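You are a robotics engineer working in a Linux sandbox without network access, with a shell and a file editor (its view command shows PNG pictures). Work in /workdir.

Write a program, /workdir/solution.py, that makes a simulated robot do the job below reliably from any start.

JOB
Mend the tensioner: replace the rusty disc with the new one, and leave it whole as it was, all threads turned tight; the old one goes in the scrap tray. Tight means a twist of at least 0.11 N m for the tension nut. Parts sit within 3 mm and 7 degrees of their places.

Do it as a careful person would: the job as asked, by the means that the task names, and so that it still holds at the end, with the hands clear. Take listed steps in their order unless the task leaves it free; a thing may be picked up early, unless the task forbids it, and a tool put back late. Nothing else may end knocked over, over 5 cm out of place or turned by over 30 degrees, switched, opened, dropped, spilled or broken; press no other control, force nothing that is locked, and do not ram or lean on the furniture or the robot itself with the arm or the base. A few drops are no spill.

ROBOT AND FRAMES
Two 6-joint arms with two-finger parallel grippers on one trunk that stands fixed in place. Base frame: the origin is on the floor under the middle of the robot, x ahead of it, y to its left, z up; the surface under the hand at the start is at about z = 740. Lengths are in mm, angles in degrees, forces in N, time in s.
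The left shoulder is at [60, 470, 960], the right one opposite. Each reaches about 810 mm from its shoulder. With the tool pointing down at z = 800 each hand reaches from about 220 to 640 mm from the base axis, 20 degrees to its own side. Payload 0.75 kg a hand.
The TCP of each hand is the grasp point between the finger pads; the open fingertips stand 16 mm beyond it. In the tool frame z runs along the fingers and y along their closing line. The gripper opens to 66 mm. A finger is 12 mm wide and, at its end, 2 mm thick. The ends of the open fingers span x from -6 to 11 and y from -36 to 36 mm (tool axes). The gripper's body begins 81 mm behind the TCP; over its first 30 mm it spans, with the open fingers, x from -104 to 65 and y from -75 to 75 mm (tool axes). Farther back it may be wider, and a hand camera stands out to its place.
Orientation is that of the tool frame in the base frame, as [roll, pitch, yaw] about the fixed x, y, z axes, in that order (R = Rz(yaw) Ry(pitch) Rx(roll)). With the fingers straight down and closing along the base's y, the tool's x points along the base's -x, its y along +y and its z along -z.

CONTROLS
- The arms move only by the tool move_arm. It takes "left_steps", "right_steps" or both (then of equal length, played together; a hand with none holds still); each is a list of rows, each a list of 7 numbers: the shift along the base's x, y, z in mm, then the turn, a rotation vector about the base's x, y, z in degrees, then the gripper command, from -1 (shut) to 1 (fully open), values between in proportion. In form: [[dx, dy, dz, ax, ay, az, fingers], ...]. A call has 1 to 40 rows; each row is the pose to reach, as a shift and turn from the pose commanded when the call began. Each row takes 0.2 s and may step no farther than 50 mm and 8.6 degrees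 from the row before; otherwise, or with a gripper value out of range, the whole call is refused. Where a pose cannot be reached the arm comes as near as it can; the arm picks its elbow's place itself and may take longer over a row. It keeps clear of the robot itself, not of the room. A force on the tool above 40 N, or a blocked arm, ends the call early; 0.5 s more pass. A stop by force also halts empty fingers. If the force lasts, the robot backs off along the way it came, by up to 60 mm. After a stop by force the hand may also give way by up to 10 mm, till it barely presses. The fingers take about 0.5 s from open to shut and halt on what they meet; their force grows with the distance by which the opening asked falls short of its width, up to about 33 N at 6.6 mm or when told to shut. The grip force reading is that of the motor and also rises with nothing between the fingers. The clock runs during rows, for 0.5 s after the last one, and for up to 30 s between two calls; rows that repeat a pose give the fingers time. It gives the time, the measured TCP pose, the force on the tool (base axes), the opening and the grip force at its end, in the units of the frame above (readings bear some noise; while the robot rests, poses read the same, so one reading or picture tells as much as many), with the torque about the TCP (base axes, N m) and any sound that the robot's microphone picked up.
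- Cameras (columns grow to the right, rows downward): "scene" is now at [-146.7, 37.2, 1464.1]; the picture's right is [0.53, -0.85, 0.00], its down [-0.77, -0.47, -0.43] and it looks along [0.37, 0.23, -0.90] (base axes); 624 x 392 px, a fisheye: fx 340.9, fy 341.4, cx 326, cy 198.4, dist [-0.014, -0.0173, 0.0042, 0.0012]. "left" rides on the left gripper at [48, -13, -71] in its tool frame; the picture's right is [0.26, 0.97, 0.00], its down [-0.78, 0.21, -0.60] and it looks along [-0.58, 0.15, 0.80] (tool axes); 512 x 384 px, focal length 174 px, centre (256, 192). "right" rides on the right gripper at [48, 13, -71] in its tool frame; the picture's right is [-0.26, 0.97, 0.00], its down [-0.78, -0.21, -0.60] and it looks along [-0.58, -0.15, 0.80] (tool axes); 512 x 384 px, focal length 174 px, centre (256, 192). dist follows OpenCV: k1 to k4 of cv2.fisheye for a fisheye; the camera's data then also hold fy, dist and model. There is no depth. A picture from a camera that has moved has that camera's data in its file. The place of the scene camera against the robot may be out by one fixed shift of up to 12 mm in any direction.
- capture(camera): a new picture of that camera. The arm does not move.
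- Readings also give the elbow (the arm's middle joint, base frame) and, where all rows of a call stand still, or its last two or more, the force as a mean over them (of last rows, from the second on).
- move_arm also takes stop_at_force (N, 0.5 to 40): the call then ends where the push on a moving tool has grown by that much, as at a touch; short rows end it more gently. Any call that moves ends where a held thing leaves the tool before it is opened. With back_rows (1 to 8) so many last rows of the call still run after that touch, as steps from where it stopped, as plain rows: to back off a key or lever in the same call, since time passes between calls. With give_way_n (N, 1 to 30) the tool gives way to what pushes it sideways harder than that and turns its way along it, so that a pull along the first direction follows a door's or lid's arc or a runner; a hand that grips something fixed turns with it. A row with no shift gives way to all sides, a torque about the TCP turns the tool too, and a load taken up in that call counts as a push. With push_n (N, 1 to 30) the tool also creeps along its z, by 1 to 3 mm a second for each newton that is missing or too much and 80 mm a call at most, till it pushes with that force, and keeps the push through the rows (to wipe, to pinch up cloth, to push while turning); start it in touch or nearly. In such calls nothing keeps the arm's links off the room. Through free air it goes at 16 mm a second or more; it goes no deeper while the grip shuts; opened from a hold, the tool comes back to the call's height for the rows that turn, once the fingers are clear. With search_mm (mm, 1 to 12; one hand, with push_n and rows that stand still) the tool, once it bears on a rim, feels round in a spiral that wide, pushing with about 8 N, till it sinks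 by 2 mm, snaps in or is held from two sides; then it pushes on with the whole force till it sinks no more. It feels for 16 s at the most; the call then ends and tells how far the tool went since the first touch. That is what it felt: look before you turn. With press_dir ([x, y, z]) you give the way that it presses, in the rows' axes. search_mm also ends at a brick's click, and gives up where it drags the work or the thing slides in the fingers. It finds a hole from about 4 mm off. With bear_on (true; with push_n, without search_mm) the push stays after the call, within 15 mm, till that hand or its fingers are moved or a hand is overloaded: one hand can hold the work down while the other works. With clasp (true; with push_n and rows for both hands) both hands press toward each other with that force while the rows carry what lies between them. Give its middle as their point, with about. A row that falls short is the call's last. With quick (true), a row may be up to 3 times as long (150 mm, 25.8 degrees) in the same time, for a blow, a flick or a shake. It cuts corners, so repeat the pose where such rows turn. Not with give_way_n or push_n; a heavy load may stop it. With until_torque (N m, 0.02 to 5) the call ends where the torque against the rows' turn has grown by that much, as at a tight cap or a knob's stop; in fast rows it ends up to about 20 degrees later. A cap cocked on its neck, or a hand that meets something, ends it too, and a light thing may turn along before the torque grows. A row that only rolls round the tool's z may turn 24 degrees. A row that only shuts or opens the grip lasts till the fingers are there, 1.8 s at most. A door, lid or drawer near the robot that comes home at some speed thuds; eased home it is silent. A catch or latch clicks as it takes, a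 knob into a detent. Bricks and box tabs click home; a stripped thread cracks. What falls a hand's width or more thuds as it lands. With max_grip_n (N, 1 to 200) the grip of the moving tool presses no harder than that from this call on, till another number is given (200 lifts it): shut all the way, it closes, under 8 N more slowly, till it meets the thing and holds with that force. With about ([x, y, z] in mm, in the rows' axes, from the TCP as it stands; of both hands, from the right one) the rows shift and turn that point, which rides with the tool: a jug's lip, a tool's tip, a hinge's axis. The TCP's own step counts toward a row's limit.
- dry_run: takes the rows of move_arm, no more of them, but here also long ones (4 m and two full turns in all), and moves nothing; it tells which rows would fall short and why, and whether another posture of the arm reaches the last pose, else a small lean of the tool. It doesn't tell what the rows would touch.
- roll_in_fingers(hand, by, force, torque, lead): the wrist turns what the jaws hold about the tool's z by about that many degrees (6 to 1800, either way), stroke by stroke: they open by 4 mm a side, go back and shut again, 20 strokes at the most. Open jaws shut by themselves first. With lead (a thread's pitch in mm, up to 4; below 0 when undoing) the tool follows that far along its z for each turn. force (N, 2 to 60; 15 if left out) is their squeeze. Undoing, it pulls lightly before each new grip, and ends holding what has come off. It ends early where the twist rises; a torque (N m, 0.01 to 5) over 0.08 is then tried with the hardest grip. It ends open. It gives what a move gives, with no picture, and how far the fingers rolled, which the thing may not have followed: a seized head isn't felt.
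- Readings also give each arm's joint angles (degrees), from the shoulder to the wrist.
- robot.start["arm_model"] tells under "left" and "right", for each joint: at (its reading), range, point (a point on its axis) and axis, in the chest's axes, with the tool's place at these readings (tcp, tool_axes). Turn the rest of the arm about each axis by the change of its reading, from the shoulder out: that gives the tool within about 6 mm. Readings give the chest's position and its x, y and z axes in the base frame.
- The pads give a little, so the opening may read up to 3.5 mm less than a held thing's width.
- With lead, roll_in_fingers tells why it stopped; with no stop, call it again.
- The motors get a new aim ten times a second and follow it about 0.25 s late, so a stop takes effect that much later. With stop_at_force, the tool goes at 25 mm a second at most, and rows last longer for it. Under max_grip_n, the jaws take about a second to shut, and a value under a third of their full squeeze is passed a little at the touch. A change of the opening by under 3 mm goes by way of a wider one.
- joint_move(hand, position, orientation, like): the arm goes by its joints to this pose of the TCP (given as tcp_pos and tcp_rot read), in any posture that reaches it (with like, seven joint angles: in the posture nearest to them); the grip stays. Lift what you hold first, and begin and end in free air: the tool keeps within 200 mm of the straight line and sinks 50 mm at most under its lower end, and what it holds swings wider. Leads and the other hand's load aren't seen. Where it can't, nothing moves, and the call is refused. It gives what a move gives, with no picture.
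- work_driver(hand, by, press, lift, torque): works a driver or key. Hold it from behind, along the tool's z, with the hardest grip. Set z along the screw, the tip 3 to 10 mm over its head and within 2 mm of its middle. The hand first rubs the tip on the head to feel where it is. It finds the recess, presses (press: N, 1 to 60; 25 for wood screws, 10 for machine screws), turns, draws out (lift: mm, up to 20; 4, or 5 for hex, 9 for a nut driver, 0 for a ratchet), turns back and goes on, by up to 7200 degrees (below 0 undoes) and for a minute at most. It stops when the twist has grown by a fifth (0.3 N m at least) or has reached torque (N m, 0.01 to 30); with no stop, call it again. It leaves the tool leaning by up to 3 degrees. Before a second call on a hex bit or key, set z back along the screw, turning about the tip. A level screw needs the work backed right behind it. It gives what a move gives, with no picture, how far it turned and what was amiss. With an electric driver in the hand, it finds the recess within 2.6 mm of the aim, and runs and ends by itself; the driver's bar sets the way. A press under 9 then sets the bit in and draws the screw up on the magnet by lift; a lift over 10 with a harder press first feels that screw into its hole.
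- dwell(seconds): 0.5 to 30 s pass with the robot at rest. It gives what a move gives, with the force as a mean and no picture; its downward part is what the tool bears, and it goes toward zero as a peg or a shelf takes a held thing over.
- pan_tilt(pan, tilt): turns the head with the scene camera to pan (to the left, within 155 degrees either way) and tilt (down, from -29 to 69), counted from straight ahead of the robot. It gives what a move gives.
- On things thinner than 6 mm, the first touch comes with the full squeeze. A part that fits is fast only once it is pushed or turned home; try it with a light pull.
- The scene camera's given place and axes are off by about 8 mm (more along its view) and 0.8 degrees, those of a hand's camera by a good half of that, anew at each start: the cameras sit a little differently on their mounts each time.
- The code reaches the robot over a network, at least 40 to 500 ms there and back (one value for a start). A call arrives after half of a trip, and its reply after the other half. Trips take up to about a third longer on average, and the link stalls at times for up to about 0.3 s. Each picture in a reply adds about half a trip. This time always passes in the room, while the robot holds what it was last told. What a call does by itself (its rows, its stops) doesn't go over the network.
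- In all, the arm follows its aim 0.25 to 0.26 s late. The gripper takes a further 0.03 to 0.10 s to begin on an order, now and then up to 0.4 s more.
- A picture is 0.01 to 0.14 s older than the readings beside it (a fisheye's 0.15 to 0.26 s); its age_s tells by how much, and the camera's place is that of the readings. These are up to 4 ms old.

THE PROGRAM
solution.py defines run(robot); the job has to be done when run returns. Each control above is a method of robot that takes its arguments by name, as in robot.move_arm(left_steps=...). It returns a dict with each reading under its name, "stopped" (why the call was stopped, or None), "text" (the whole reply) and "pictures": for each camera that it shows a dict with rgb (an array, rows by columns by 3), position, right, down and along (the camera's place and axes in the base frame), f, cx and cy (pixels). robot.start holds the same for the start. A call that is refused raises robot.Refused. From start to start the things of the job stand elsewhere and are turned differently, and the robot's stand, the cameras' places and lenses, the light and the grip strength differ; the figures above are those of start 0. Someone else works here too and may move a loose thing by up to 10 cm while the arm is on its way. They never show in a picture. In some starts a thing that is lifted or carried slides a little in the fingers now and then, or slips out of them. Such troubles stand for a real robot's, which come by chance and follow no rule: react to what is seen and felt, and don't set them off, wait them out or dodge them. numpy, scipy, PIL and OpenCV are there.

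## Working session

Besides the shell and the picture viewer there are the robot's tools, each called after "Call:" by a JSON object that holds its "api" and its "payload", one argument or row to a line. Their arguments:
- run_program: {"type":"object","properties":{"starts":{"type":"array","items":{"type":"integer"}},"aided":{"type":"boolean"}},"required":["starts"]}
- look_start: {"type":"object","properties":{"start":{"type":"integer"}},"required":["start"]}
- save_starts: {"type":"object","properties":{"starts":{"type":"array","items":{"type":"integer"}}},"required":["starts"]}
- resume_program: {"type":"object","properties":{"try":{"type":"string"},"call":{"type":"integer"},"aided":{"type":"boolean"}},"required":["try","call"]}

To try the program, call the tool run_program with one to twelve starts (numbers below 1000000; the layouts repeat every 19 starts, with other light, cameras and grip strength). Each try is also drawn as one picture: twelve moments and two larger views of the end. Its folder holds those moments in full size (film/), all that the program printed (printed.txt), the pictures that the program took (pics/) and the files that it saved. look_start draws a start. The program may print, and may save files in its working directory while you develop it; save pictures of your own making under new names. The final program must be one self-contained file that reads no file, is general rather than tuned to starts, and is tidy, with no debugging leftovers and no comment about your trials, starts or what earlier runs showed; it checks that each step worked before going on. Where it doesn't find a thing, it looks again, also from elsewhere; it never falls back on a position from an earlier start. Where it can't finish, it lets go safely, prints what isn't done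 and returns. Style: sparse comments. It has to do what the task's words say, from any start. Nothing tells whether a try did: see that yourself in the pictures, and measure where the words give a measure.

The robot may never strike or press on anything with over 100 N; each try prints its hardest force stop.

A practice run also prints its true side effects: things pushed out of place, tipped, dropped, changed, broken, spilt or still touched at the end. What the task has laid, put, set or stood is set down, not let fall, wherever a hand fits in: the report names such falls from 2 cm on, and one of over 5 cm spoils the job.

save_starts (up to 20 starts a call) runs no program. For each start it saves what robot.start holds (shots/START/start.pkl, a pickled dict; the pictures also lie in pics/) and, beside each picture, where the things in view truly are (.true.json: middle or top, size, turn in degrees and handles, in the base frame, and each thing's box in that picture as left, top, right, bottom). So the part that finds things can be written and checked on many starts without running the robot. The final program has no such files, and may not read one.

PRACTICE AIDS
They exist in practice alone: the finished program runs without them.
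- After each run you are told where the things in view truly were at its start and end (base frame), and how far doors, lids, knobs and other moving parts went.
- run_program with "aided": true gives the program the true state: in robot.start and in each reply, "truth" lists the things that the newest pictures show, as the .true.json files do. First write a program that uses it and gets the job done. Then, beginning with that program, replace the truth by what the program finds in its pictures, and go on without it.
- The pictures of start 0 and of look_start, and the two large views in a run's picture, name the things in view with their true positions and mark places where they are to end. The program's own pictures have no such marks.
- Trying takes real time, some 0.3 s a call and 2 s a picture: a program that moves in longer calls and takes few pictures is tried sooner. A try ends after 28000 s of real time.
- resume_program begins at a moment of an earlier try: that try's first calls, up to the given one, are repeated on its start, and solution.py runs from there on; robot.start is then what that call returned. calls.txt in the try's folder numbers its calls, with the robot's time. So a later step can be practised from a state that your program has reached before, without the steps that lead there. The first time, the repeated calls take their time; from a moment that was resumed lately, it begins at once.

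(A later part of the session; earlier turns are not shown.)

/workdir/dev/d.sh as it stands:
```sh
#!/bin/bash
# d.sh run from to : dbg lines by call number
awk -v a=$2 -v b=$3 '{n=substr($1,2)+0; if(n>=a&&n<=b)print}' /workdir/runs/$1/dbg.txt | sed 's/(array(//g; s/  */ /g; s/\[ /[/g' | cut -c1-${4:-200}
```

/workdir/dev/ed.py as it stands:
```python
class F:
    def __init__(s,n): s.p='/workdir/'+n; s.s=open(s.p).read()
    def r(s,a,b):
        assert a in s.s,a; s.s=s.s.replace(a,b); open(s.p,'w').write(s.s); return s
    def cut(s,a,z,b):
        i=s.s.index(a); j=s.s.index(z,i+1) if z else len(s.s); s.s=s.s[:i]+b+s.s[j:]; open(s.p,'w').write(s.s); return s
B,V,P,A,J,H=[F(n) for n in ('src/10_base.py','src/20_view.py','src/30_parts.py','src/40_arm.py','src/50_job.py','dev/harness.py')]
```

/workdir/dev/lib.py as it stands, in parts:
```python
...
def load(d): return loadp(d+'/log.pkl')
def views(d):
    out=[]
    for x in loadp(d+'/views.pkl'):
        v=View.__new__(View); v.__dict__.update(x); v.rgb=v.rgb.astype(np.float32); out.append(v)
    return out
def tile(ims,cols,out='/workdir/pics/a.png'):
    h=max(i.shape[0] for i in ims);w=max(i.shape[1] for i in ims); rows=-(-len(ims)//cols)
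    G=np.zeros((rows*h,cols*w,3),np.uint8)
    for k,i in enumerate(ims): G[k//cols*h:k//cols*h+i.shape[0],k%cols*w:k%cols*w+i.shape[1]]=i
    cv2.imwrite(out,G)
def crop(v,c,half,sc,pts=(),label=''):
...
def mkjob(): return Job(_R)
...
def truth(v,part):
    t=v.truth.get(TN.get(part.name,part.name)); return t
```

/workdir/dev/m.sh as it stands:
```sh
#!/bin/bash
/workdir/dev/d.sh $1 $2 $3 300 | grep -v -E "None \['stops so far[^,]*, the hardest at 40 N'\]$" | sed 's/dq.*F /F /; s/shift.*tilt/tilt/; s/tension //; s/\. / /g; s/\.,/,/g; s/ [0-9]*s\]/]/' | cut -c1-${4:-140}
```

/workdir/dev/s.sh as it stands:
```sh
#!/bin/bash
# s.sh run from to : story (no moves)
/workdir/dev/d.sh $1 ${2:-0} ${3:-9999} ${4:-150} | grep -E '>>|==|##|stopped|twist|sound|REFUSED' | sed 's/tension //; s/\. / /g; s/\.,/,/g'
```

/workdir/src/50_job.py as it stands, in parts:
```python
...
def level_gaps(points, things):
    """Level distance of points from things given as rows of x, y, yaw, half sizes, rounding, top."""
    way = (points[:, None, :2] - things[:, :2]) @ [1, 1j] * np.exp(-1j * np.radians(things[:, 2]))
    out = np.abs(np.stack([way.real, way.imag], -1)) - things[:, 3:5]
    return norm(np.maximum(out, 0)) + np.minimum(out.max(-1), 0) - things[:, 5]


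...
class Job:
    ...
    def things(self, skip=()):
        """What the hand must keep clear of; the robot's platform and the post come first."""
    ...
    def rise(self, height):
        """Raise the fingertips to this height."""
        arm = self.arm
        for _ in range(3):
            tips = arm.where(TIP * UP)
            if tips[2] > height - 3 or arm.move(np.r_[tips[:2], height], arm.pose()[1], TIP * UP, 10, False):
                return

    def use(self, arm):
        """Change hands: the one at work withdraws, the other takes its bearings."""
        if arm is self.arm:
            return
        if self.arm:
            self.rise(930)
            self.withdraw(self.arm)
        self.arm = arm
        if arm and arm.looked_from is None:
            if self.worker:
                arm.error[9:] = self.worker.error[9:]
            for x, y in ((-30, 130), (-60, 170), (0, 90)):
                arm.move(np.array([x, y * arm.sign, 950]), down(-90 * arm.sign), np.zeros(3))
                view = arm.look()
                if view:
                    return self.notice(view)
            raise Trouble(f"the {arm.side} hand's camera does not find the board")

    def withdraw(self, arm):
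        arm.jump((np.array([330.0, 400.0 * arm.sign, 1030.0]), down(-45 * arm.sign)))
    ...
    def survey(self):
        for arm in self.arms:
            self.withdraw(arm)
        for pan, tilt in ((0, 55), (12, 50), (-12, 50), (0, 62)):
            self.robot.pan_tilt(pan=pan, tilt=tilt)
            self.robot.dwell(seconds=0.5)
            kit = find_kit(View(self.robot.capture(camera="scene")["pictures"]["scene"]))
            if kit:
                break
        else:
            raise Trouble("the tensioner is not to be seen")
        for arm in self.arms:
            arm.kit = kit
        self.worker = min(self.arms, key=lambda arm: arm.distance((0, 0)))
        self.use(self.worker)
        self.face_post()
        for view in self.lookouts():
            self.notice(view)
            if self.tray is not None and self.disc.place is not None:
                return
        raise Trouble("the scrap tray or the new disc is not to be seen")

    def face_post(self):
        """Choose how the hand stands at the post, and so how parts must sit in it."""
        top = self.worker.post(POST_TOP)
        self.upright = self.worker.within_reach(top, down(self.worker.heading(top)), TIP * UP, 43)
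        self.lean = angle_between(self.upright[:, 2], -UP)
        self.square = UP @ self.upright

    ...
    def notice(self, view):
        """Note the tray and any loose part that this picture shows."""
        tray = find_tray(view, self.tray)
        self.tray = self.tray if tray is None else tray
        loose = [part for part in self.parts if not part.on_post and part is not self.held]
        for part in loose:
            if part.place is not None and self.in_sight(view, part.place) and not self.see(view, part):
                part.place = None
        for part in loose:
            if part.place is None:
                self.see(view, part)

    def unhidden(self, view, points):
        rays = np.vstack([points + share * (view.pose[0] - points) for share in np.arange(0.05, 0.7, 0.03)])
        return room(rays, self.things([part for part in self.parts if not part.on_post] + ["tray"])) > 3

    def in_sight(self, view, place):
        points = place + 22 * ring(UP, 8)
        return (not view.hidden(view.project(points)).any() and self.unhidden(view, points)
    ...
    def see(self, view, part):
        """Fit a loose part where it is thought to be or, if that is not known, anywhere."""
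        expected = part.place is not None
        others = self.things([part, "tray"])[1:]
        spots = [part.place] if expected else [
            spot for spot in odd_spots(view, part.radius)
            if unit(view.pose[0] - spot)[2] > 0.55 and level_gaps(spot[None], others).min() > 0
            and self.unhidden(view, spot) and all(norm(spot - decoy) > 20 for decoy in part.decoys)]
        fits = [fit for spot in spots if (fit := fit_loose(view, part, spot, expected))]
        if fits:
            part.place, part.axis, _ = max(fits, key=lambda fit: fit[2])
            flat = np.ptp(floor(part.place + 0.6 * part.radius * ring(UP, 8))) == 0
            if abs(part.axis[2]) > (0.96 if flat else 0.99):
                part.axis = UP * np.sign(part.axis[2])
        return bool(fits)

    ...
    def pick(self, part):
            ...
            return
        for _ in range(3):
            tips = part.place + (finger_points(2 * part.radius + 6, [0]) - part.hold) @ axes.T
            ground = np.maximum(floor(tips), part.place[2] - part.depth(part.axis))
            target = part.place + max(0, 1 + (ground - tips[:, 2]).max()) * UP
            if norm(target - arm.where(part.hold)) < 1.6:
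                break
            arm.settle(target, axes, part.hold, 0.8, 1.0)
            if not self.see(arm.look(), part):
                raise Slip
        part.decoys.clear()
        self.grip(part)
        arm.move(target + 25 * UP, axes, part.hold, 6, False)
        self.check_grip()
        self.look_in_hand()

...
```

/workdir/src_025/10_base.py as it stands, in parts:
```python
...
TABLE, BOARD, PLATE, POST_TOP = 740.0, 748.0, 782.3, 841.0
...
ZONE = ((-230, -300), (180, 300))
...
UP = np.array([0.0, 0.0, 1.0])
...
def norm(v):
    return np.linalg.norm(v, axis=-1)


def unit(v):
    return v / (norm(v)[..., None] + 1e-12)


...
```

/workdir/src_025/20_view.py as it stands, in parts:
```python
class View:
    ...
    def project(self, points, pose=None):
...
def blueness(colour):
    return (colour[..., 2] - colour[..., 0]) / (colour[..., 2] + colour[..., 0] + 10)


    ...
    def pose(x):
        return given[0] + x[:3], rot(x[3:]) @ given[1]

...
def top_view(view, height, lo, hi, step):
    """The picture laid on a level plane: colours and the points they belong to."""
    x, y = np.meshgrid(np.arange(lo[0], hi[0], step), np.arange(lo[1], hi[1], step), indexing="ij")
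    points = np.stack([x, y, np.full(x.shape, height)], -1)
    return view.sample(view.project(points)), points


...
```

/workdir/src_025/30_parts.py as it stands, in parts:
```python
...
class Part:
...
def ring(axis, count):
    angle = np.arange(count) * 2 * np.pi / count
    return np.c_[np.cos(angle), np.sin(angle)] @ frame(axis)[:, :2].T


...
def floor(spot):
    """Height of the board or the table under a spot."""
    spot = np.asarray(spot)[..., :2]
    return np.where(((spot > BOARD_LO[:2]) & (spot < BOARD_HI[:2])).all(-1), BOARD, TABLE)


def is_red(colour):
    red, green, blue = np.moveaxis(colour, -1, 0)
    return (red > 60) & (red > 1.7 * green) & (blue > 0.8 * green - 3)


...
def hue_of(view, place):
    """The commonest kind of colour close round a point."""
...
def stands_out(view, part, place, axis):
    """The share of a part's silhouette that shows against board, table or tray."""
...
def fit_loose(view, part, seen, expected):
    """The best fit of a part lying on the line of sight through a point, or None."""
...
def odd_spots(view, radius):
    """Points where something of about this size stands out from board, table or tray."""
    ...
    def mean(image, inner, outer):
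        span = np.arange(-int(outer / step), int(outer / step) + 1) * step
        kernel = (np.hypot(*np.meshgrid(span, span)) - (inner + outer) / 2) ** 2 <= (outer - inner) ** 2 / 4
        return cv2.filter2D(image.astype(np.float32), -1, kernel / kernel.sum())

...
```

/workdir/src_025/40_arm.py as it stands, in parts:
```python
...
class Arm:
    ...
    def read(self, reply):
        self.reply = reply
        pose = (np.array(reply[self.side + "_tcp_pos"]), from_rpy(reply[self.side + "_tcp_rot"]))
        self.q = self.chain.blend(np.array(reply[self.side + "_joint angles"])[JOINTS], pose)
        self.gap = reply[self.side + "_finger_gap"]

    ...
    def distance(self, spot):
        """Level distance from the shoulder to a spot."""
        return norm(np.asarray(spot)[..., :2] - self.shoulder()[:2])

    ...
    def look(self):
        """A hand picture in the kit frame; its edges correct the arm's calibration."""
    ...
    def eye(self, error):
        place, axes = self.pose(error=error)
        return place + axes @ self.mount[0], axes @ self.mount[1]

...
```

```bash
cd /workdir; dev/m.sh 026_start103 120 160 150 | grep -v "== tray" | grep -v -E "see (rusty|spring|nut)" | cut -c1-130
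```

```text
[120] look right 111/24.999999999589022 tcp [2.1 -132.31 802.74] tilt [0.25 0.06] gap 46.7 block [-1.62 -1.54 2.18] [-2, -2, 795.]
[120] >> pick new disc
[121] mv r 15 tcp [0.9 -132.4 945.7] err [-1.2 -0.1 -0.6] F [-3.5, -3.7, -4.0] g 46.7
[123] mv l 17 tcp [-30.3 131.5 951.9] err [-0.3 1.5 1.9] F [-4.0, 8.0, -3.6] g 66.0
[124] look left 211/44.99999999905978 tcp [-31.11 123.43 951.3 ] tilt [5.05 1.14] gap 66.0 block [-2.07 -2.84 2.2 ] [-2, -2, 795.]
[126] mv l 22 tcp [72 205 790.2] err [1 0.3 0.5] F [0.5, 1.1, -1.4] g 48.0
[127] look left 71/0.0 tcp [73.81 205.23 789.86] tilt [2.82 -19.3 ] gap 48.0 block [-2.03 -2.82 2.2 ] [-2, -2, 795.]), -88.0, 0)
[127] == see new disc False [67, 195, 751.]), 41.0, 23) 0.36
[127] == see new disc False [67, 195, 751.]), 41.0, 23) 0.24
[127] >> locate new disc
[128] mv l 16 tcp [73.8 205.8 946.6] err [-0.1 0.6 1.3] F [-3.1, 1.6, -3.2] g 48.0
[130] mv r 31 tcp [-1.4 -1.5 886.6] err [0.3 0 0.3] F [3.1, 4.8, -0.7] g 46.7
[131] look right 165/61.999999999440234 tcp [-1.56 -1.12 887.12] tilt [0.33 -0.01] gap 46.7 block [-2.06 -2.61 2.17] [-2, -2, 795.
[131] == on_post new disc False [67, 195, 751.]), 41.0, 23) 0.00
[132] mv r 10 tcp [-38.1 -9.1 927.4] err [1.9 0.9 -2.6] F [5.4, 8.5, -1.9] g 46.7
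[133] look right 176/59.99999999925999 tcp [-38.69 -8.93 927.54] tilt [-0.08 -0.22] gap 46.7 block [-1.75 -2.44 2.16] [-2, -2, 795
[133] == see new disc False [67, 195, 751.]), 41.0, 23) 0.21
[134] mv r 17 tcp [-59 -117.9 929.2] err [1 2.1 -0.8] F [5.4, 7.3, -1.0] g 46.7
[135] look right 85/17.499999999801133 tcp [-59.64 -117.82 928.99] tilt [-0.15 -0.22] gap 46.7 block [-1.82 -2.05 2.36] [-2, -2, 7
[135] == see new disc False [67, 195, 751.]), 41.0, 23) 0.31
[136] mv r 22 tcp [-39.4 80.1 938.1] err [0.6 0.1 8.1] F [-7.4, -16.7, -4.0] g 46.7
[137] look right 132/36.24999999968535 tcp [-37.38 78.18 938.78] tilt [0.36 1.09] gap 46.7 block [-2.34 4.43 2.33] [-2, -2, 795.])
[137] == see new disc False [67, 195, 751.]), 41.0, 23) 0.13
[138] mv r 18 tcp [-49.8 -39.6 930.7] err [0.2 0.4 0.7] F [1.0, 3.4, -1.0] g 46.7
[139] look right 200/67.99999999929994 tcp [-52.33 -36.77 930.14] tilt [0.37 -0.18] gap 46.7 block [-2.34 -0.98 2.23] [-2, -2, 795
[139] == see new disc False [67, 195, 751.]), 41.0, 23) 0.29
[140] mv r 26 tcp [19.9 -160.4 928.9] err [-0.1 -0.4 -1.1] F [-1.8, -0.5, -4.3] g 46.7
[141] look right 115/17.749999999749964 tcp [19.36 -160.78 929.34] tilt [0.05 -0.4 ] gap 46.7 block [-2.71 -0.73 2.34] [-2, -2, 79
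[141] == see new disc False [67, 195, 751.]), 41.0, 23) 0.20
[142] mv r 2 tcp [19.1 -161.3 945.7] err [-0.2 -0.5 -0.6] F [-3.2, -1.5, -3.6] g 46.7
[144] mv l 33 tcp [-41.1 9.8 929.4] err [-1.1 -0.2 -0.6] F [-8.3, 14.9, -5.9] g 48.0
[145] look left 182/47.49999999931768 tcp [-44.93 10.5 928.25] tilt [2.05 -3.37] gap 48.0 block [-1.89 -3.05 2.41] [-2, -2, 795.])
[145] == see new disc False [67, 195, 751.]), 41.0, 23) 0.22
[146] mv l 17 tcp [-60.6 118.4 926.2] err [-0.6 -1.6 -3.8] F [7.9, -13.5, 0.4] g 48.0
[147] look left 137/28.24999999964174 tcp [-60 119.07 926.68] tilt [-0.23 0.54] gap 48.0 block [-2.12 -2.45 2.08] [-2, -2, 795.]),
[147] == see new disc False [67, 195, 751.]), 41.0, 23) 0.18
[148] mv l 26 tcp [-39.2 -79.5 932.5] err [0.8 0.5 2.5] F [6.6, -10.4, 2.5] g 48.0
[149] look left 63/17.999999999850676 tcp [-39.99 -80.07 931.35] tilt [10.29 -24.88] gap 48.0 block [-2.35 -1.96 2.05] [-2, -2, 79
[149] == see new disc False [67, 195, 751.]), 41.0, 23) 0.61
[150] mv l 23 tcp [-50.5 40.4 926 ] err [-0.5 0.4 -4 ] F [4.6, -8.5, -0.5] g 48.0
[151] look left 194/66.99999999920716 tcp [-51.4 40.6 927.22] tilt [-0.45 0.55] gap 48.0 block [-2.64 -3.1 2.4 ] [-2, -2, 795.]), 
[151] == see new disc False [67, 195, 751.]), 41.0, 23) 0.00
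[152] mv l 26 tcp [19.8 158.3 928 ] err [-0.2 -1.7 -2 ] F [1.7, -3.1, -2.7] g 48.0
[153] look left 123/9.749999999861648 tcp [21.52 157.67 929.67] tilt [0.33 -0.06] gap 48.0 block [-2.78 -3.24 2.26] [-2, -2, 795.]
[153] == see new disc False [67, 195, 751.]), 41.0, 23) 0.13
[154] mv l 2 tcp [22 157.8 945.1] err [0.5 0.1 -1.2] F [7.4, -7.7, 1.3] g 48.0
[156] mv r 31 tcp [-1.8 -0.8 885.2] err [0.9 -0.1 -1.1] F [-0.6, 1.6, -3.8] g 46.7
[157] look right 164/78.99999999930391 tcp [-1.07 -0.93 884.81] tilt [-0.08 -0.08] gap 46.7 block [-2.38 -2.21 2.26] [-2, -2, 795.
[157] == on_post new disc False [67, 195, 751.]), 41.0, 23) 0.00
[158] mv r 11 tcp [-38.4 -9.5 927.2] err [1.6 0.5 -2.8] F [10.1, 14.1, 1.3] g 46.7
[159] look right 173/59.74999999926206 tcp [-38.73 -9.62 927.32] tilt [-0.21 -0.34] gap 46.7 block [-1.92 -2.42 2.22] [-2, -2, 795
[159] == see new disc True err [0.3 -1.4 2 ] tilt 18/23 0.62
[159] >> pick new disc
[160] mv r 2 tcp [-38.3 -9.2 945.8] err [0.5 0.4 -0.5] F [3.6, 5.5, 0.2] g 46.7
```

```bash
cd /workdir; dev/m.sh 026_start108 196 205 150;  dev/m.sh 026_start100 26 33 150; dev/m.sh 026_start100 230 240 150
```

```text
[196] mv r 2 tcp [1 -108.7 771.8] err [0.3 0.4 0.8] F [-4.8, -3.4, -2.1] g 31.0
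[197] look right 37/0.0 tcp [0.99 -108.88 771.44] tilt [0.17 0.17] gap 31.0 block [-1.87 -0.88 1.91] [-2, -1, 795.]), -88.0, 0)
[197] == see spring True err [-0.1 -0.6 0.6] tilt 0/0 0.89
[198] mv r 1 tcp [-0.7 -109.2 771.8] err [-0.2 0.4 0.3] F [-4.5, -2.6, -1.9] g 31.0
[199] look right 38/0.0 tcp [-0.7 -109.2 771.64] tilt [-0.11 -0.2 ] gap 31.0 block [-1.85 -0.89 1.92] [-2, -1, 795.]), -88.0, 0)
[199] == see spring True err [0.1 -0.7 0.6] tilt 0/0 0.82
[201] mv r 5 tcp [0.3 -108.3 797.9] err [0.8 1.4 0.9] F [10.2, 7.3, -0.8] g 15.0
[202] look right 38/0.9999999999928622 tcp [0.84 -108.58 797.64] tilt [0.15 0.24] gap 15.0 block [-1.77 -0.9 2.09] [-2, -1, 795.]), -88.0, 0)
[202] == in_hand spring [1.7 -0.01 16.17] off 13.7 err [1.6 0.4 -2.5] tilt 13/0 0.64
[202] >> put_on spring
[203] mv r 16 tcp [-3 -3.2 879.6] err [0.2 -1 1.1] F [-0.4, -0.6, -0.2] g 15.0
[204] look right 139/52.99999999955638 tcp [-3.73 -2.75 880.18] tilt [8.93 8.79] gap 15.0 block [-1.72 -1.03 1.86] [-2, -1, 795.]), -88.0, 0)
[204] == in_hand spring [1.7 -0.01 16.17] off 13.7 err [1.7 1.5 -1 ] tilt 1/13 0.00
[204] >> park spring
[205] mv r 13 tcp [-92.2 40.4 840.9] err [0.5 -1.2 -0.9] F [-2.1, -3.2, -3.7] g 15.0
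[27] look left 135/39.999999999700165 tcp [0.15 0.33 852.52] tilt [0.54 -0.32] gap 30.6 block [-0.02 -0.69 -0.04] [0, 0, 795.]), -90.0, 0)
[27] == on_post nut True err [-0.1 -0.1 0.1] tilt 0/0 [0, 0, 845.]), -132.0, 0) 0.79
[29] mv l 1 tcp [-1 -0.9 850.6] err [-0.3 0 -2 ] F [21.1, -18.6, 1.4] g 43.6
[30] ! move_arm stopped in row 20 (left hand): the force on the tool passed its limit at 40 N (the readings are from after the stop); the commanded po
[31] look left 140/39.99999999970508 tcp [-0.56 0.9 850.13] tilt [0.07 0.66] gap 29.6 block [-0.99 -0.24 -0.21] [-1, 1, 795.]), -90.0, 0)
[31] == on_post nut True err [-0.2 -1 1.3] tilt 0/0 [-1, 1, 845.]), 94.0, 0) 0.82
[230] mv l 1 tcp [-1.4 2.4 861.7] err [-0.2 0.9 -0.5] F [-15.6, 14.7, -3.8] g 30.8
[231] mv l 1 tcp [-0.7 0.9 858 ] err [0.5 -0.6 -1.7] F [4.8, -3.4, -1.1] g 30.8
[232] mv l 1 tcp [-1.1 1.3 858.2] err [0.1 -0.2 -1.4] F [26.0, -23.4, 5.4] g 30.8
[233] mv l 4 tcp [-0.6 0.9 858.1] err [0.6 -0.6 4.9] F [-18.1, 16.7, -2.7] g 30.8
[234] mv l 5 tcp [-0.4 1.2 857.7] err [0.9 -0.4 5.5] F [-3.2, 3.7, 1.8] g 30.8
[234] >> start_thread nut
[235] ! move_arm stopped in row 10 (left hand): the force on the tool passed its limit at 40 N (the readings are from after the stop); the commanded p
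[238] mv l 4 tcp [-2.9 1.4 860.9] err [-1.3 0.5 -4.1] F [-15.7, 13.5, -8.8] g 31.2
[239] look left 114/40.99999999967434 tcp [-3.04 1.28 861.33] tilt [-0.01 0.16] gap 31.2 block [-2.3 1.59 -0.61] [-2, 2, 795.]), -91.0, 0)
[239] == on_post nut True err [-0.7 -0.4 0.1] tilt 1/0 [-2, 2, 849.]), 11.0, 0) 0.81
[239] >> tighten nut
```

```bash
cd /workdir; cat > /tmp/t.py <<'E'
exec(open('/workdir/dev/lib.py').read())
j=mkjob(); ims=[]
for v in views('runs/026_start103'):
    if v.n in (124,127,133,147,153,159,163,165,166,168):
        t=truth(v,j.disc); ims.append(crop(v,v.project(t[0]),45,4,label=f'{v.n} {v.side}'))
for v in views('runs/026_start108'):
    if v.n in (202,):
        t=truth(v,j.spring); 
        ims.append(crop(v,v.project(t[0]),30,6,label=f'{v.n} {v.side}'))
tile(ims,4)
E
python3 /tmp/t.py; dev/s.sh 026_start103 160 182
```

```text
[165 356s] == see new disc True err [0.1 -1.4 0.3] tilt 24/23 0.68
[170 362s] == see new disc True err [0.1 -1.7 0.3] tilt 24/23 0.63
[173 366s] == in_hand new disc [3.02 0.11 11.33] off 3.6 err [0.6 -1.9 -0.1] tilt 23/24 0.71
[173 366s] >> park new disc
[175 372s] == in_hand new disc [3.02 0.11 11.33] off 3.6 err [1.5 0.3 0.2] tilt 4/7 0.00
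[175 372s] >> set_down new disc
[180 380s] == see new disc True err [1.1 0.3 0 ] tilt 0/0 0.97
[180 380s] >> pick new disc
```

View /workdir/pics/a.png

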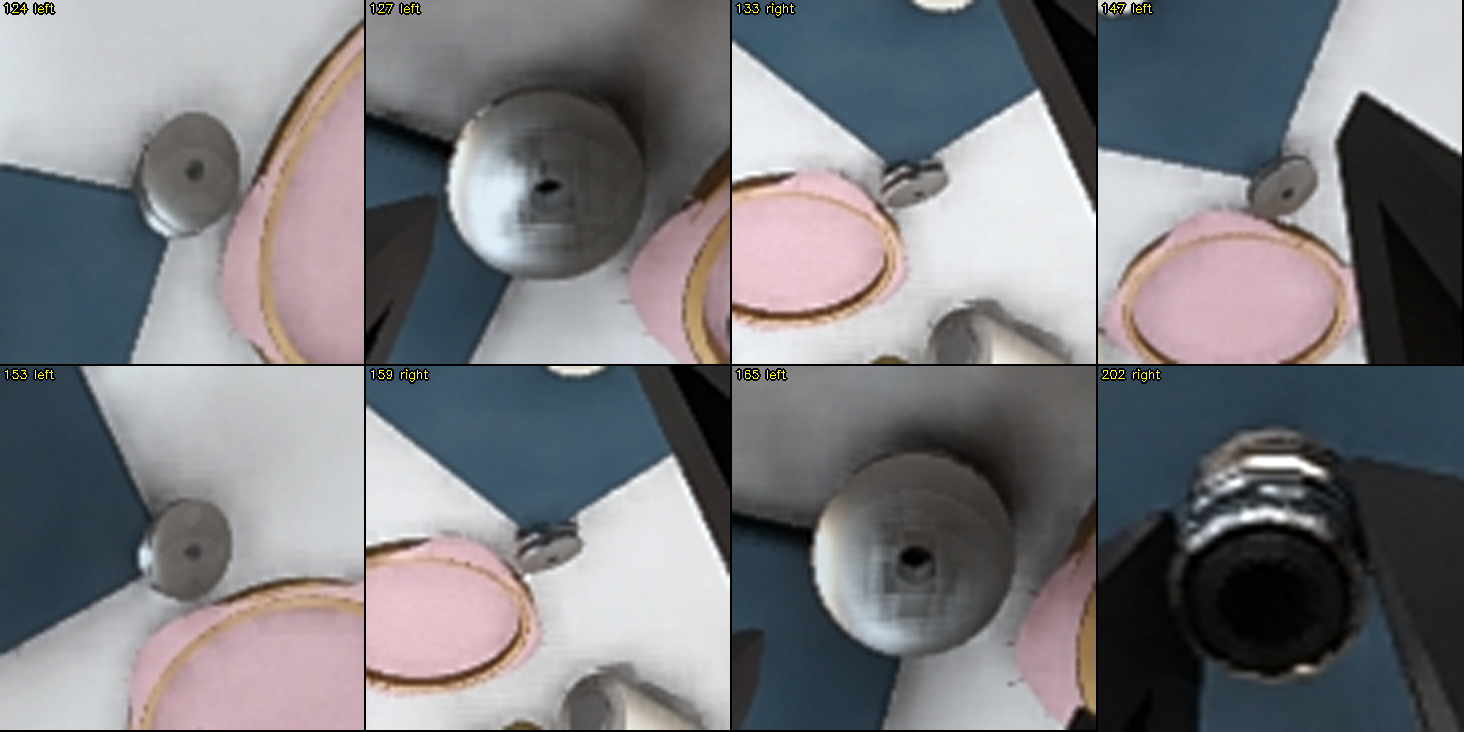

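```bash
cd /workdir; grep "see new disc" runs/026_start103/dbg.txt | head -5 | cut -c1-150; cat > /tmp/t.py <<'E'
exec(open('/workdir/dev/lib.py').read())
j=mkjob(); ims=[]
V={v.n:v for v in views('runs/026_start103')}
_fp=fit_part
def fit_part(v,p,pl,ax,*a):
    r=_fp(v,p,pl,ax,*a); print('    start',pl,ax,a[-1],'->',r[0],r[1],'%.2f'%r[2],hue_of(v,r[0]),'%.2f'%stands_out(v,p,*r[:2])) if ax[2]>0.5 else 0; return r
for n in (127,):
    v=V[n]; t=truth(v,j.disc); print(n,t)
    for s in odd_spots(v,17):
        if norm(s-t[0])<30: print('  spot',s); print(fit_loose(v,j.disc,s,False))
    print('truth'); print(fit_loose(v,j.disc,t[0],True))
E
python3 /tmp/t.py; cat dev/tset.py; cat dev/mkset.py
```

```text
[7 10s] == see new disc False (array([ 67., 195., 751.]), 40.0, 24) 0.51
[9 14s] == see new disc True err [ 4.2  8.1 -6.3] tilt 19/24 0.67
[127 253s] == see new disc False (array([ 67., 195., 751.]), 41.0, 23) 0.36
[127 253s] == see new disc False (array([ 67., 195., 751.]), 41.0, 23) 0.24
[133 270s] == see new disc False (array([ 67., 195., 751.]), 41.0, 23) 0.21
127 (array([ 67., 195., 751.]), 41.0, 23)
truth
    start [ 67.27 195.98 751.63] [0.   0.42 0.91] 5 -> [ 67.35 194.34 751.11] [0.02 0.38 0.92] 0.71 grey 0.53
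    start [ 66.87 195.58 751.63] [0.   0.42 0.91] 8 -> [ 67.36 194.35 751.12] [0.02 0.38 0.92] 0.71 grey 0.53
    start [ 66.87 195.58 751.63] [0.   0.42 0.91] 14 -> [ 67.35 194.34 751.11] [0.02 0.38 0.92] 0.71 grey 0.53
    start [ 67.8  193.04 745.  ] [0. 0. 1.] 5 -> [ 68.39 193.49 746.36] [-0.01 -0.02  1.  ] 0.38 grey 0.40
    start [ 68.2  189.44 745.  ] [0. 0. 1.] 8 -> [ 67.83 191.19 749.35] [-0.03  0.23  0.97] 0.47 grey 0.50
    start [ 68.2  189.44 745.  ] [0. 0. 1.] 14 -> [ 67.92 191.24 749.19] [-0.02  0.26  0.97] 0.41 grey 0.50
(array([ 67.35, 194.34, 751.11]), array([0.02, 0.38, 0.92]), np.float64(0.7142857142857143))
exec(open('/workdir/dev/lib.py').read())
import time
job=mkjob(); rng=np.random.default_rng(0); P={p.name:p for p in job.parts}
only=sys.argv[1] if len(sys.argv)>1 else ''
res={}; t0=time.time(); bad=[]; ims=[]
for d,names,x in loadp('/workdir/dev/set.pkl'):
    v=View.__new__(View); v.__dict__.update(x); v.rgb=v.rgb.astype(np.float32)
    for nme in names:
        p=P[nme]; t=truth(v,p); jit=np.r_[rng.normal(0,2.5,2),0]
        off=np.ptp(np.r_[floor(t[0]+(p.radius+1)*ring(UP,8)),BOARD])>0; near=norm(v.pose[0]-t[0])<150
        if only=='off' and not off: continue
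        f=fit_loose(v,p,t[0]+jit,True)
        e=None if f is None else (norm((f[0]-t[0])[:2]),abs(f[0][2]-t[0][2]),abs(angle_between(f[1],UP)-t[2]),f[2],stands_out(v,p,*f[:2]))
        res.setdefault((nme,off,near),[]).append(e)
        if e is None or e[0]>(2.5 if near else 5) or e[2]>12:
            bad.append((d,v.n,nme,off,near,e and np.round(e,2)))
            c=v.project(t[0]); half=int(174*22/norm(t[0]-v.pose[0])*1.7)
            pts=[] if f is None else [(v.project(rim_outline(p,f[0],f[1],v.pose[0])[0]),(0,0,255)),(v.project(hole_outline(p,f[0],f[1],v.pose[0])[0]),(0,255,0))]
            ims.append(cv2.resize(crop(v,c,half,200/(2*half+1),pts,label=f'{d[-7:]} {v.n}'),(200,200)))
for k,r in sorted(res.items()):
    g=np.array([e for e in r if e]); print(k,len(g),'/',len(r),*( ('med',np.median(g,0),'max',g.max(0)[:3],'min',g.min(0)[3:]) if len(g) else ()))
for b in bad[:30]: print(*b)
print(len(bad),'bad',time.time()-t0)
if ims: tile(ims[:30],6)
exec(open('/workdir/dev/lib.py').read())
job=mkjob(); rng=np.random.default_rng(0)
out=open('/workdir/dev/set.pkl','wb'); n=0; cnt={}
for d in sorted(sum([glob.glob('/workdir/runs/'+a+'_start*') for a in sys.argv[1:]],[])):
    per={}
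    for x in loadp(d+'/views.pkl'):
        v=View.__new__(View); v.__dict__.update(x)
        if not hasattr(v,'mask'): continue
        names=[]
        for p in job.parts:
            t=truth(v,p)
            if t is None or (v.held and v.held[0]==p.name) or t[0][2]>765: continue
            pts=t[0]+(p.radius+1)*ring(UP,8)
            if v.hidden(v.project(pts)).sum()>2 or unit(v.pose[0]-t[0])[2]<0.62 or norm(v.pose[0]-t[0])>340: continue
            rays=np.vstack([pts+s*(v.pose[0]-pts) for s in np.arange(0.05,0.7,0.03)])
            b=v.block
            if room(rays,np.array([(*b,0,0,18,851),(*b,40,55,0,768),(*b,30,45,0,785)]))<1: continue
            off=np.ptp(np.r_[floor(pts),BOARD])>0
            near=norm(v.pose[0]-t[0])<150
            key=(p.name,off,near); per[key]=per.get(key,0)+1
            if per[key]>(10 if off else 3) and rng.random()>0.05: continue
            names.append(p.name); cnt[key]=cnt.get(key,0)+1
        if names: pickle.dump((d[14:],names,x),out); n+=1
print(n,cnt)
```

```bash
cd /workdir; grep -h -i -E "sound|crack|click|thud" runs/02[456]*/dbg.txt | sed 's/^\[[^]]*\]//' | sort | uniq -c | sort -rn | head
```

```text
(no output)
```

```bash
cd /workdir; python3 - <<'E'
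exec(open('dev/ed.py').read())
J.r('''        self.worker = min(self.arms, key=lambda arm: arm.distance((0, 0)))
        self.use(self.worker)
        self.face_post()
''','''        while (nearer := min(self.arms, key=lambda arm: arm.distance((0, 0)))) is not self.worker:
            self.worker = nearer
            self.use(nearer)
        self.face_post()
''')
J.cut('''        expected = part.place is not None
        others''','''        if fits:
            part.place, part.axis, _''','''        if part.place is None:
            others = self.things([part, "tray"])[1:]
            fits = [fit_loose(view, part, spot, False) for spot in odd_spots(view, part.radius)
                    if unit(view.pose[0] - spot)[2] > 0.55 and level_gaps(spot[None], others).min() > 0
                    and self.unhidden(view, spot) and sum(norm(spot - decoy) < 20 for decoy in part.decoys) < 2]
        elif not any(fits := [fit_loose(view, part, part.place, True)]):
            fits = [fit_loose(view, part, spot, True) for spot in part.place + 9 * ring(UP, 5)]
        fits = [fit for fit in fits if fit]
''')
J.r('''        view = arm.look()
        if not self.see(view, part):
            part.decoys.append(part.place)
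            part.place = None
            return self.notice(view)
''','''        if not self.see(arm.look(), part):
            part.decoys.append(part.place)
            part.place = None
            self.rise(880)
            return self.notice(arm.look())
''')
E
cat > /tmp/t.py <<'E'
exec(open('/workdir/dev/lib.py').read())
import time
j=mkjob(); j.worker=j.arms[0]
V={v.n:v for v in views('runs/026_start103')}
for n in (127,165,124,153,147):
  for off in ([4.2,8.1,-6.3],[-8,8,0],[10,0,3],[0,-12,0],[40,-60,0]):
    v=V[n]; t=truth(v,j.disc); j.disc.place=t[0]+off; t0=time.time()
    print(n,off,j.see(v,j.disc),j.disc.place-t[0],'%.2f'%(time.time()-t0))
  j.disc.place=None; print(n,'search',j.see(v,j.disc),j.disc.place)
E
python3 /tmp/t.py; python3 - <<'E'
import pickle,cv2,json,glob
for s in (8,13,2):
    t=json.load(open(glob.glob(f'/workdir/shots/{s}/pics/*scene.true.json')[0]))
    print([x for x in (t if isinstance(t,list) else t['things']) if 'leaf' in x['name']])
E
```

```text
127 [4.2, 8.1, -6.3] True [ 0.38 -0.81 -0.05] 0.24
127 [-8, 8, 0] True [ 0.42 -0.99 -0.21] 0.05
127 [10, 0, 3] True [ 0.4  -0.9  -0.13] 0.25
127 [0, -12, 0] True [ 0.3  -0.54  0.27] 0.22
127 [40, -60, 0] False [ 40. -60.   0.] 0.11
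127 search False None
165 [4.2, 8.1, -6.3] True [ 0.22 -1.88 -0.3 ] 0.05
165 [-8, 8, 0] True [ 0.22 -1.96 -0.38] 0.05
165 [10, 0, 3] True [ 0.07 -1.3   0.46] 0.26
165 [0, -12, 0] True [ 0.15 -1.14  1.74] 0.04
165 [40, -60, 0] False [ 40. -60.   0.] 0.11
165 search False None
124 [4.2, 8.1, -6.3] True [ 1.64  0.8  -1.71] 0.01
124 [-8, 8, 0] True [ 1.67  0.8  -1.73] 0.01
124 [10, 0, 3] True [ 3.48  1.62 -6.29] 0.05
124 [0, -12, 0] True [0.53 1.07 0.82] 0.04
124 [40, -60, 0] False [ 40. -60.   0.] 0.12
124 search False None
153 [4.2, 8.1, -6.3] True [ 1.3   0.62 -1.44] 0.01
153 [-8, 8, 0] True [ 1.3   0.62 -1.42] 0.01
153 [10, 0, 3] True [ 3.12  1.5  -6.02] 0.05
153 [0, -12, 0] True [0.42 1.11 1.13] 0.04
153 [40, -60, 0] False [ 40. -60.   0.] 0.11
153 search False None
147 [4.2, 8.1, -6.3] True [ 2.44  1.77 -1.39] 0.01
147 [-8, 8, 0] True [ 2.44  1.77 -1.37] 0.01
147 [10, 0, 3] True [ 6.08  4.57 -6.19] 0.04
147 [0, -12, 0] True [0.99 1.85 2.05] 0.04
147 [40, -60, 0] False [ 40. -60.   0.] 0.12
147 search False None
[{'name': 'tensioner leaflet', 'centre': [630.0, -135.0, 873.0], 'size': [420.0, 193.0, 265.0], 'yaw': -90.0, 'tilt': 0, 'foot_top_z': [740.0, 1005.0], 'box': [306, 28, 460, 144]}]
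[]
[{'name': 'tensioner leaflet', 'centre': [630.0, -135.0, 873.0], 'size': [420.0, 193.0, 265.0], 'yaw': -90.0, 'tilt': 0, 'foot_top_z': [740.0, 1005.0], 'box': [170, 192, 335, 336]}]
```

```bash
cd /workdir; cat dev/tsearch.py; cat > /tmp/t.py <<'E'
exec(open('/workdir/dev/lib.py').read())
j=mkjob()
V={v.n:v for v in views('runs/026_start103')}
ims=[]
for n in (127,124,153,147,133):
    view=V[n]; t=truth(view,j.disc)
    step=1.5
    colour, points = top_view(view, BOARD, (0,130),(140,270), step)
    light = colour.mean(-1)
    table = cv2.medianBlur(light.astype(np.uint8), 61)
    on_board = floor(points) == BOARD
    white = ~on_board & (light > 0.88 * np.maximum(table, 150))
    odd = ~(white | is_red(colour) | (blueness(colour) > 0.13) & (light > 22))
    ims+= [np.vstack([cv2.resize(x.astype(np.uint8),None,fx=3,fy=3) for x in (colour[...,::-1],np.dstack([odd*255]*3))])]
tile(ims,5)
E
python3 /tmp/t.py
```

```text
# search anywhere: hits and false hits
exec(open('/workdir/dev/lib.py').read())
job=mkjob(); ims=[]; res={}; nv=0
half_=int(sys.argv[1])
for i,(d,names,x) in enumerate(loadp('/workdir/dev/set.pkl')):
    v=View.__new__(View); v.__dict__.update(x); v.rgb=v.rgb.astype(np.float32)
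    if v.pose[0][2]<950 or i%2!=half_: continue
    nv+=1; b=v.block; blk=np.array([(*b,0,0,18,851),(*b,40,55,0,768),(*b,30,45,0,785)])
    for p in (job.disc,job.nut,job.spring):
        t=truth(v,p); hit=False
        oth=np.array([(*b,40,55,0,768)]+[(*truth(v,q)[0][:2],0,0,0,q.radius+1,760) for q in job.parts if q is not p and truth(v,q) is not None])
        for s in odd_spots(v,p.radius):
            rays=np.vstack([s+q*(v.pose[0]-s) for q in np.arange(0.05,0.7,0.03)])
            if unit(v.pose[0]-s)[2]<=0.55 or level_gaps(s[None],oth).min()<=0 or room(rays,blk)<=3: continue
            f=fit_loose(v,p,s,False)
            if not f: continue
            if t is not None and norm(f[0]-t[0])<10: hit=True; continue
            print(d,v.n,p.name,f[0],f[1],'%.2f %.2f'%(f[2],stands_out(v,p,*f[:2])))
            c=v.project(f[0]); half=int(174*22/norm(s-v.pose[0])*1.7)
            pts=[(v.project(rim_outline(p,f[0],f[1],v.pose[0])[0]),(0,0,255)),(v.project(hole_outline(p,f[0],f[1],v.pose[0])[0]),(0,255,0))]
            ims.append(cv2.resize(crop(v,c,half,150/(2*half+1),pts,label=f'{d[-7:]} {v.n} {p.name[-4:]}'),(150,150)))
        if p.name in names: res.setdefault((p.name,bool(np.ptp(np.r_[floor(t[0]+(p.radius+1)*ring(UP,8)),BOARD])>0)),[]).append(hit)
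print(nv,'views',len(ims),'false',{k:(sum(r),len(r)) for k,r in res.items()})
if ims: tile(ims[:24],8,'/workdir/pics/a%d.png'%half_)
```

View /workdir/pics/a.png

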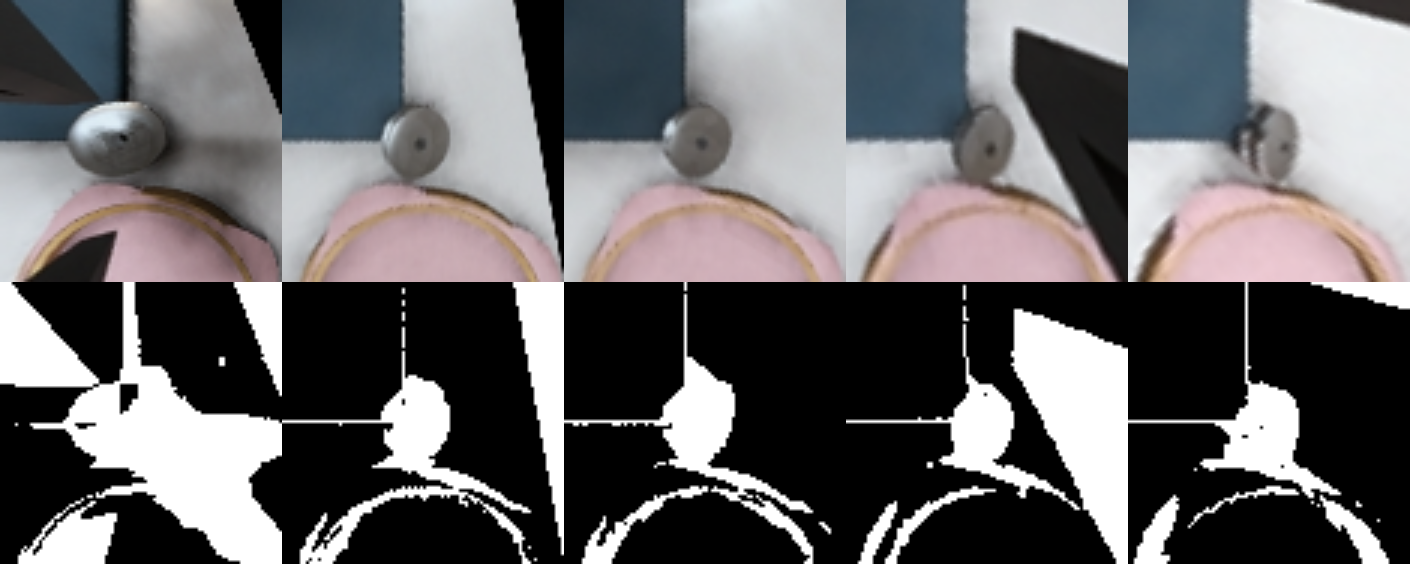

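```bash
cd /workdir; cat > /tmp/t.py <<'E'
exec(open('/workdir/dev/lib.py').read())
j=mkjob(); j.worker=j.arms[0]; j.worker.kit=(np.array([340,-60,0.]),np.eye(3))
V={v.n:v for v in views('runs/026_start103')}
for n in (127,165,124,153,147,133,151):
  v=V[n];j.disc.place=None; print(n,'search',j.see(v,j.disc),j.disc.place)
s=pickle.load(open('shots/2/start.pkl','rb'))['pictures']['scene']['rgb']
cv2.imwrite('pics/a.png',cv2.resize(np.array(s)[180:345,160:345,::-1].astype(np.uint8),None,fx=4,fy=4,interpolation=cv2.INTER_CUBIC))
E
python3 /tmp/t.py
```

```text
127 search False None
165 search False None
124 search True [-18.29  98.95 751.77]
153 search True [-19.13  98.59 751.65]
147 search True [-16.43 101.38 751.76]
133 search True [-18.06 105.79 752.87]
151 search True [-20.2  102.05 750.66]
```

View /workdir/pics/a.png

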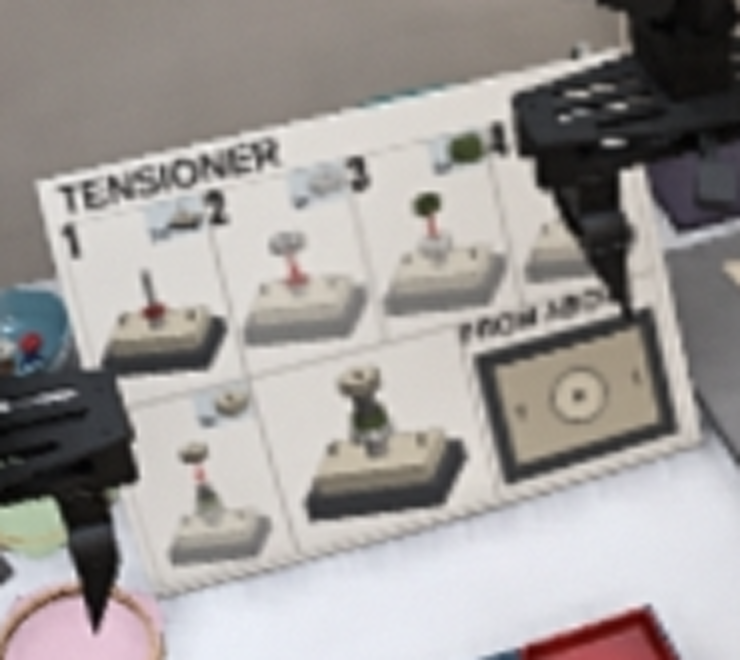

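```bash
cd /workdir; cat > /tmp/t.py <<'E'
exec(open('/workdir/dev/lib.py').read())
j=mkjob(); j.worker=j.arms[0]; j.worker.kit=(np.array([340,-60,0.]),np.eye(3))
V={v.n:v for v in views('runs/026_start103')}
for n in (127,165,124,153,147,133,151):
  v=V[n]
  for p in j.parts: p.on_post=False; p.place=truth(v,p)[0]; p.axis=UP
  j.disc.place=None; print(n,'search',j.see(v,j.disc),j.disc.place,end=' ')
  for a,b in ((j.disc,j.nut),(j.nut,j.nut),(j.nut,j.disc),(j.disc,j.disc)):
    f=fit_loose(v,a,truth(v,b)[0],True); print(a.name[-4:],'on',b.name[-4:],f and '%.2f+%.2f'%(f[2],stands_out(v,a,*f[:2])),end=' | ')
  print()
E
python3 /tmp/t.py
```

```text
127 search False None disc on  nut None |  nut on  nut None |  nut on disc 0.60+0.52 | disc on disc 0.71+0.53 | 
165 search False None disc on  nut None |  nut on  nut None |  nut on disc 0.67+0.64 | disc on disc 0.68+0.61 | 
124 search False None disc on  nut 0.66+1.00 |  nut on  nut 0.89+1.00 |  nut on disc 0.79+0.89 | disc on disc 0.87+0.86 | 
153 search False None disc on  nut 0.64+1.00 |  nut on  nut 0.77+1.00 |  nut on disc 0.76+0.92 | disc on disc 0.84+0.89 | 
147 search False None disc on  nut 0.69+1.00 |  nut on  nut 0.77+1.00 |  nut on disc 0.72+0.81 | disc on disc 0.88+0.81 | 
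133 search False None disc on  nut 0.85+1.00 |  nut on  nut 0.85+1.00 |  nut on disc 0.74+0.69 | disc on disc 0.58+0.89 | 
151 search False None disc on  nut 0.59+1.00 |  nut on  nut 0.99+1.00 |  nut on disc None | disc on disc None | 
```

```bash
cd /workdir; cat > /tmp/t.py <<'E'
exec(open('/workdir/dev/lib.py').read())
j=mkjob(); j.worker=j.arms[0]; j.worker.kit=(np.array([340,-60,0.]),np.eye(3))
V={v.n:v for v in views('runs/026_start103')}
_fp=fit_part
def fit_part(v,p,pl,ax,*a):
    r=_fp(v,p,pl,ax,*a); print('    start',pl,ax,a[-1],'->',r[0],r[1],'%.2f'%r[2],hue_of(v,r[0]),'%.2f'%stands_out(v,p,*r[:2])) if ax[2]>0.5 else 0; return r
for n in (124,153,147):
    v=V[n]; t=truth(v,j.disc); print(n,t)
    for s in odd_spots(v,17):
        if norm(s-t[0])<30: print('  spot',s); print(fit_loose(v,j.disc,s,False))
E
python3 /tmp/t.py
```

```text
124 (array([ 67., 195., 751.]), 41.0, 23)
153 (array([ 67., 195., 751.]), 41.0, 23)
147 (array([ 67., 195., 751.]), 41.0, 23)
```

```bash
cd /workdir; cat > /tmp/t.py <<'E'
exec(open('/workdir/dev/lib.py').read())
j=mkjob()
V={v.n:v for v in views('runs/026_start103')}
ims=[]
for n in (124,153,147):
    view=V[n]; t=truth(view,j.disc); radius=17
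    step=1.5
    colour, points = top_view(view, BOARD, *ZONE, step)
    light = colour.mean(-1)
    table = cv2.medianBlur(light.astype(np.uint8), 61)
    on_board = floor(points) == BOARD
    white = ~on_board & (light > 0.88 * np.maximum(table, 150))
    odd = ~(white | is_red(colour) | (blueness(colour) > 0.13) & (light > 22))
    print(n,[s[:2].round() for s in odd_spots(view,17)])
    ims+= [np.vstack([x.astype(np.uint8) for x in (colour[...,::-1],np.dstack([odd*255]*3))])]
tile(ims,3)
E
python3 /tmp/t.py
```

```text
124 [array([-19.,  98.]), array([-19., 100.]), array([-18.,  97.]), array([-18.,  98.]), array([-18., 100.]), array([-16.,  98.]), array([-16., 100.]), array([  -0., -140.]), array([-18., 243.]), array([-34., 240.]), array([-50., 237.]), array([ 81., 261.]), array([ 65., 258.]), array([ 97., 264.]), array([ 24., 251.]), array([ 40., 254.])]
153 [array([-20.,  97.]), array([-20.,  98.]), array([-19.,  97.]), array([-19.,  98.]), array([-19., 100.]), array([-17.,  98.]), array([-71.,  79.]), array([-70.,  79.]), array([-25., 295.]), array([-110., -291.]), array([-50., 252.]), array([-69., 220.]), array([-129., -230.]), array([-147.,   87.]), array([-148., -171.]), array([-73., 124.])]
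147 [array([-18., 101.]), array([-18., 102.]), array([-17., 101.]), array([-17., 102.]), array([-15., 101.]), array([-15., 102.]), array([   2., -140.]), array([-71.,  82.]), array([  90., -247.]), array([-147.,   15.]), array([-67., 129.]), array([-110., -126.]), array([ 15., 215.]), array([ 96., -77.]), array([-126.,  -64.]), array([ -40., -182.])]
```

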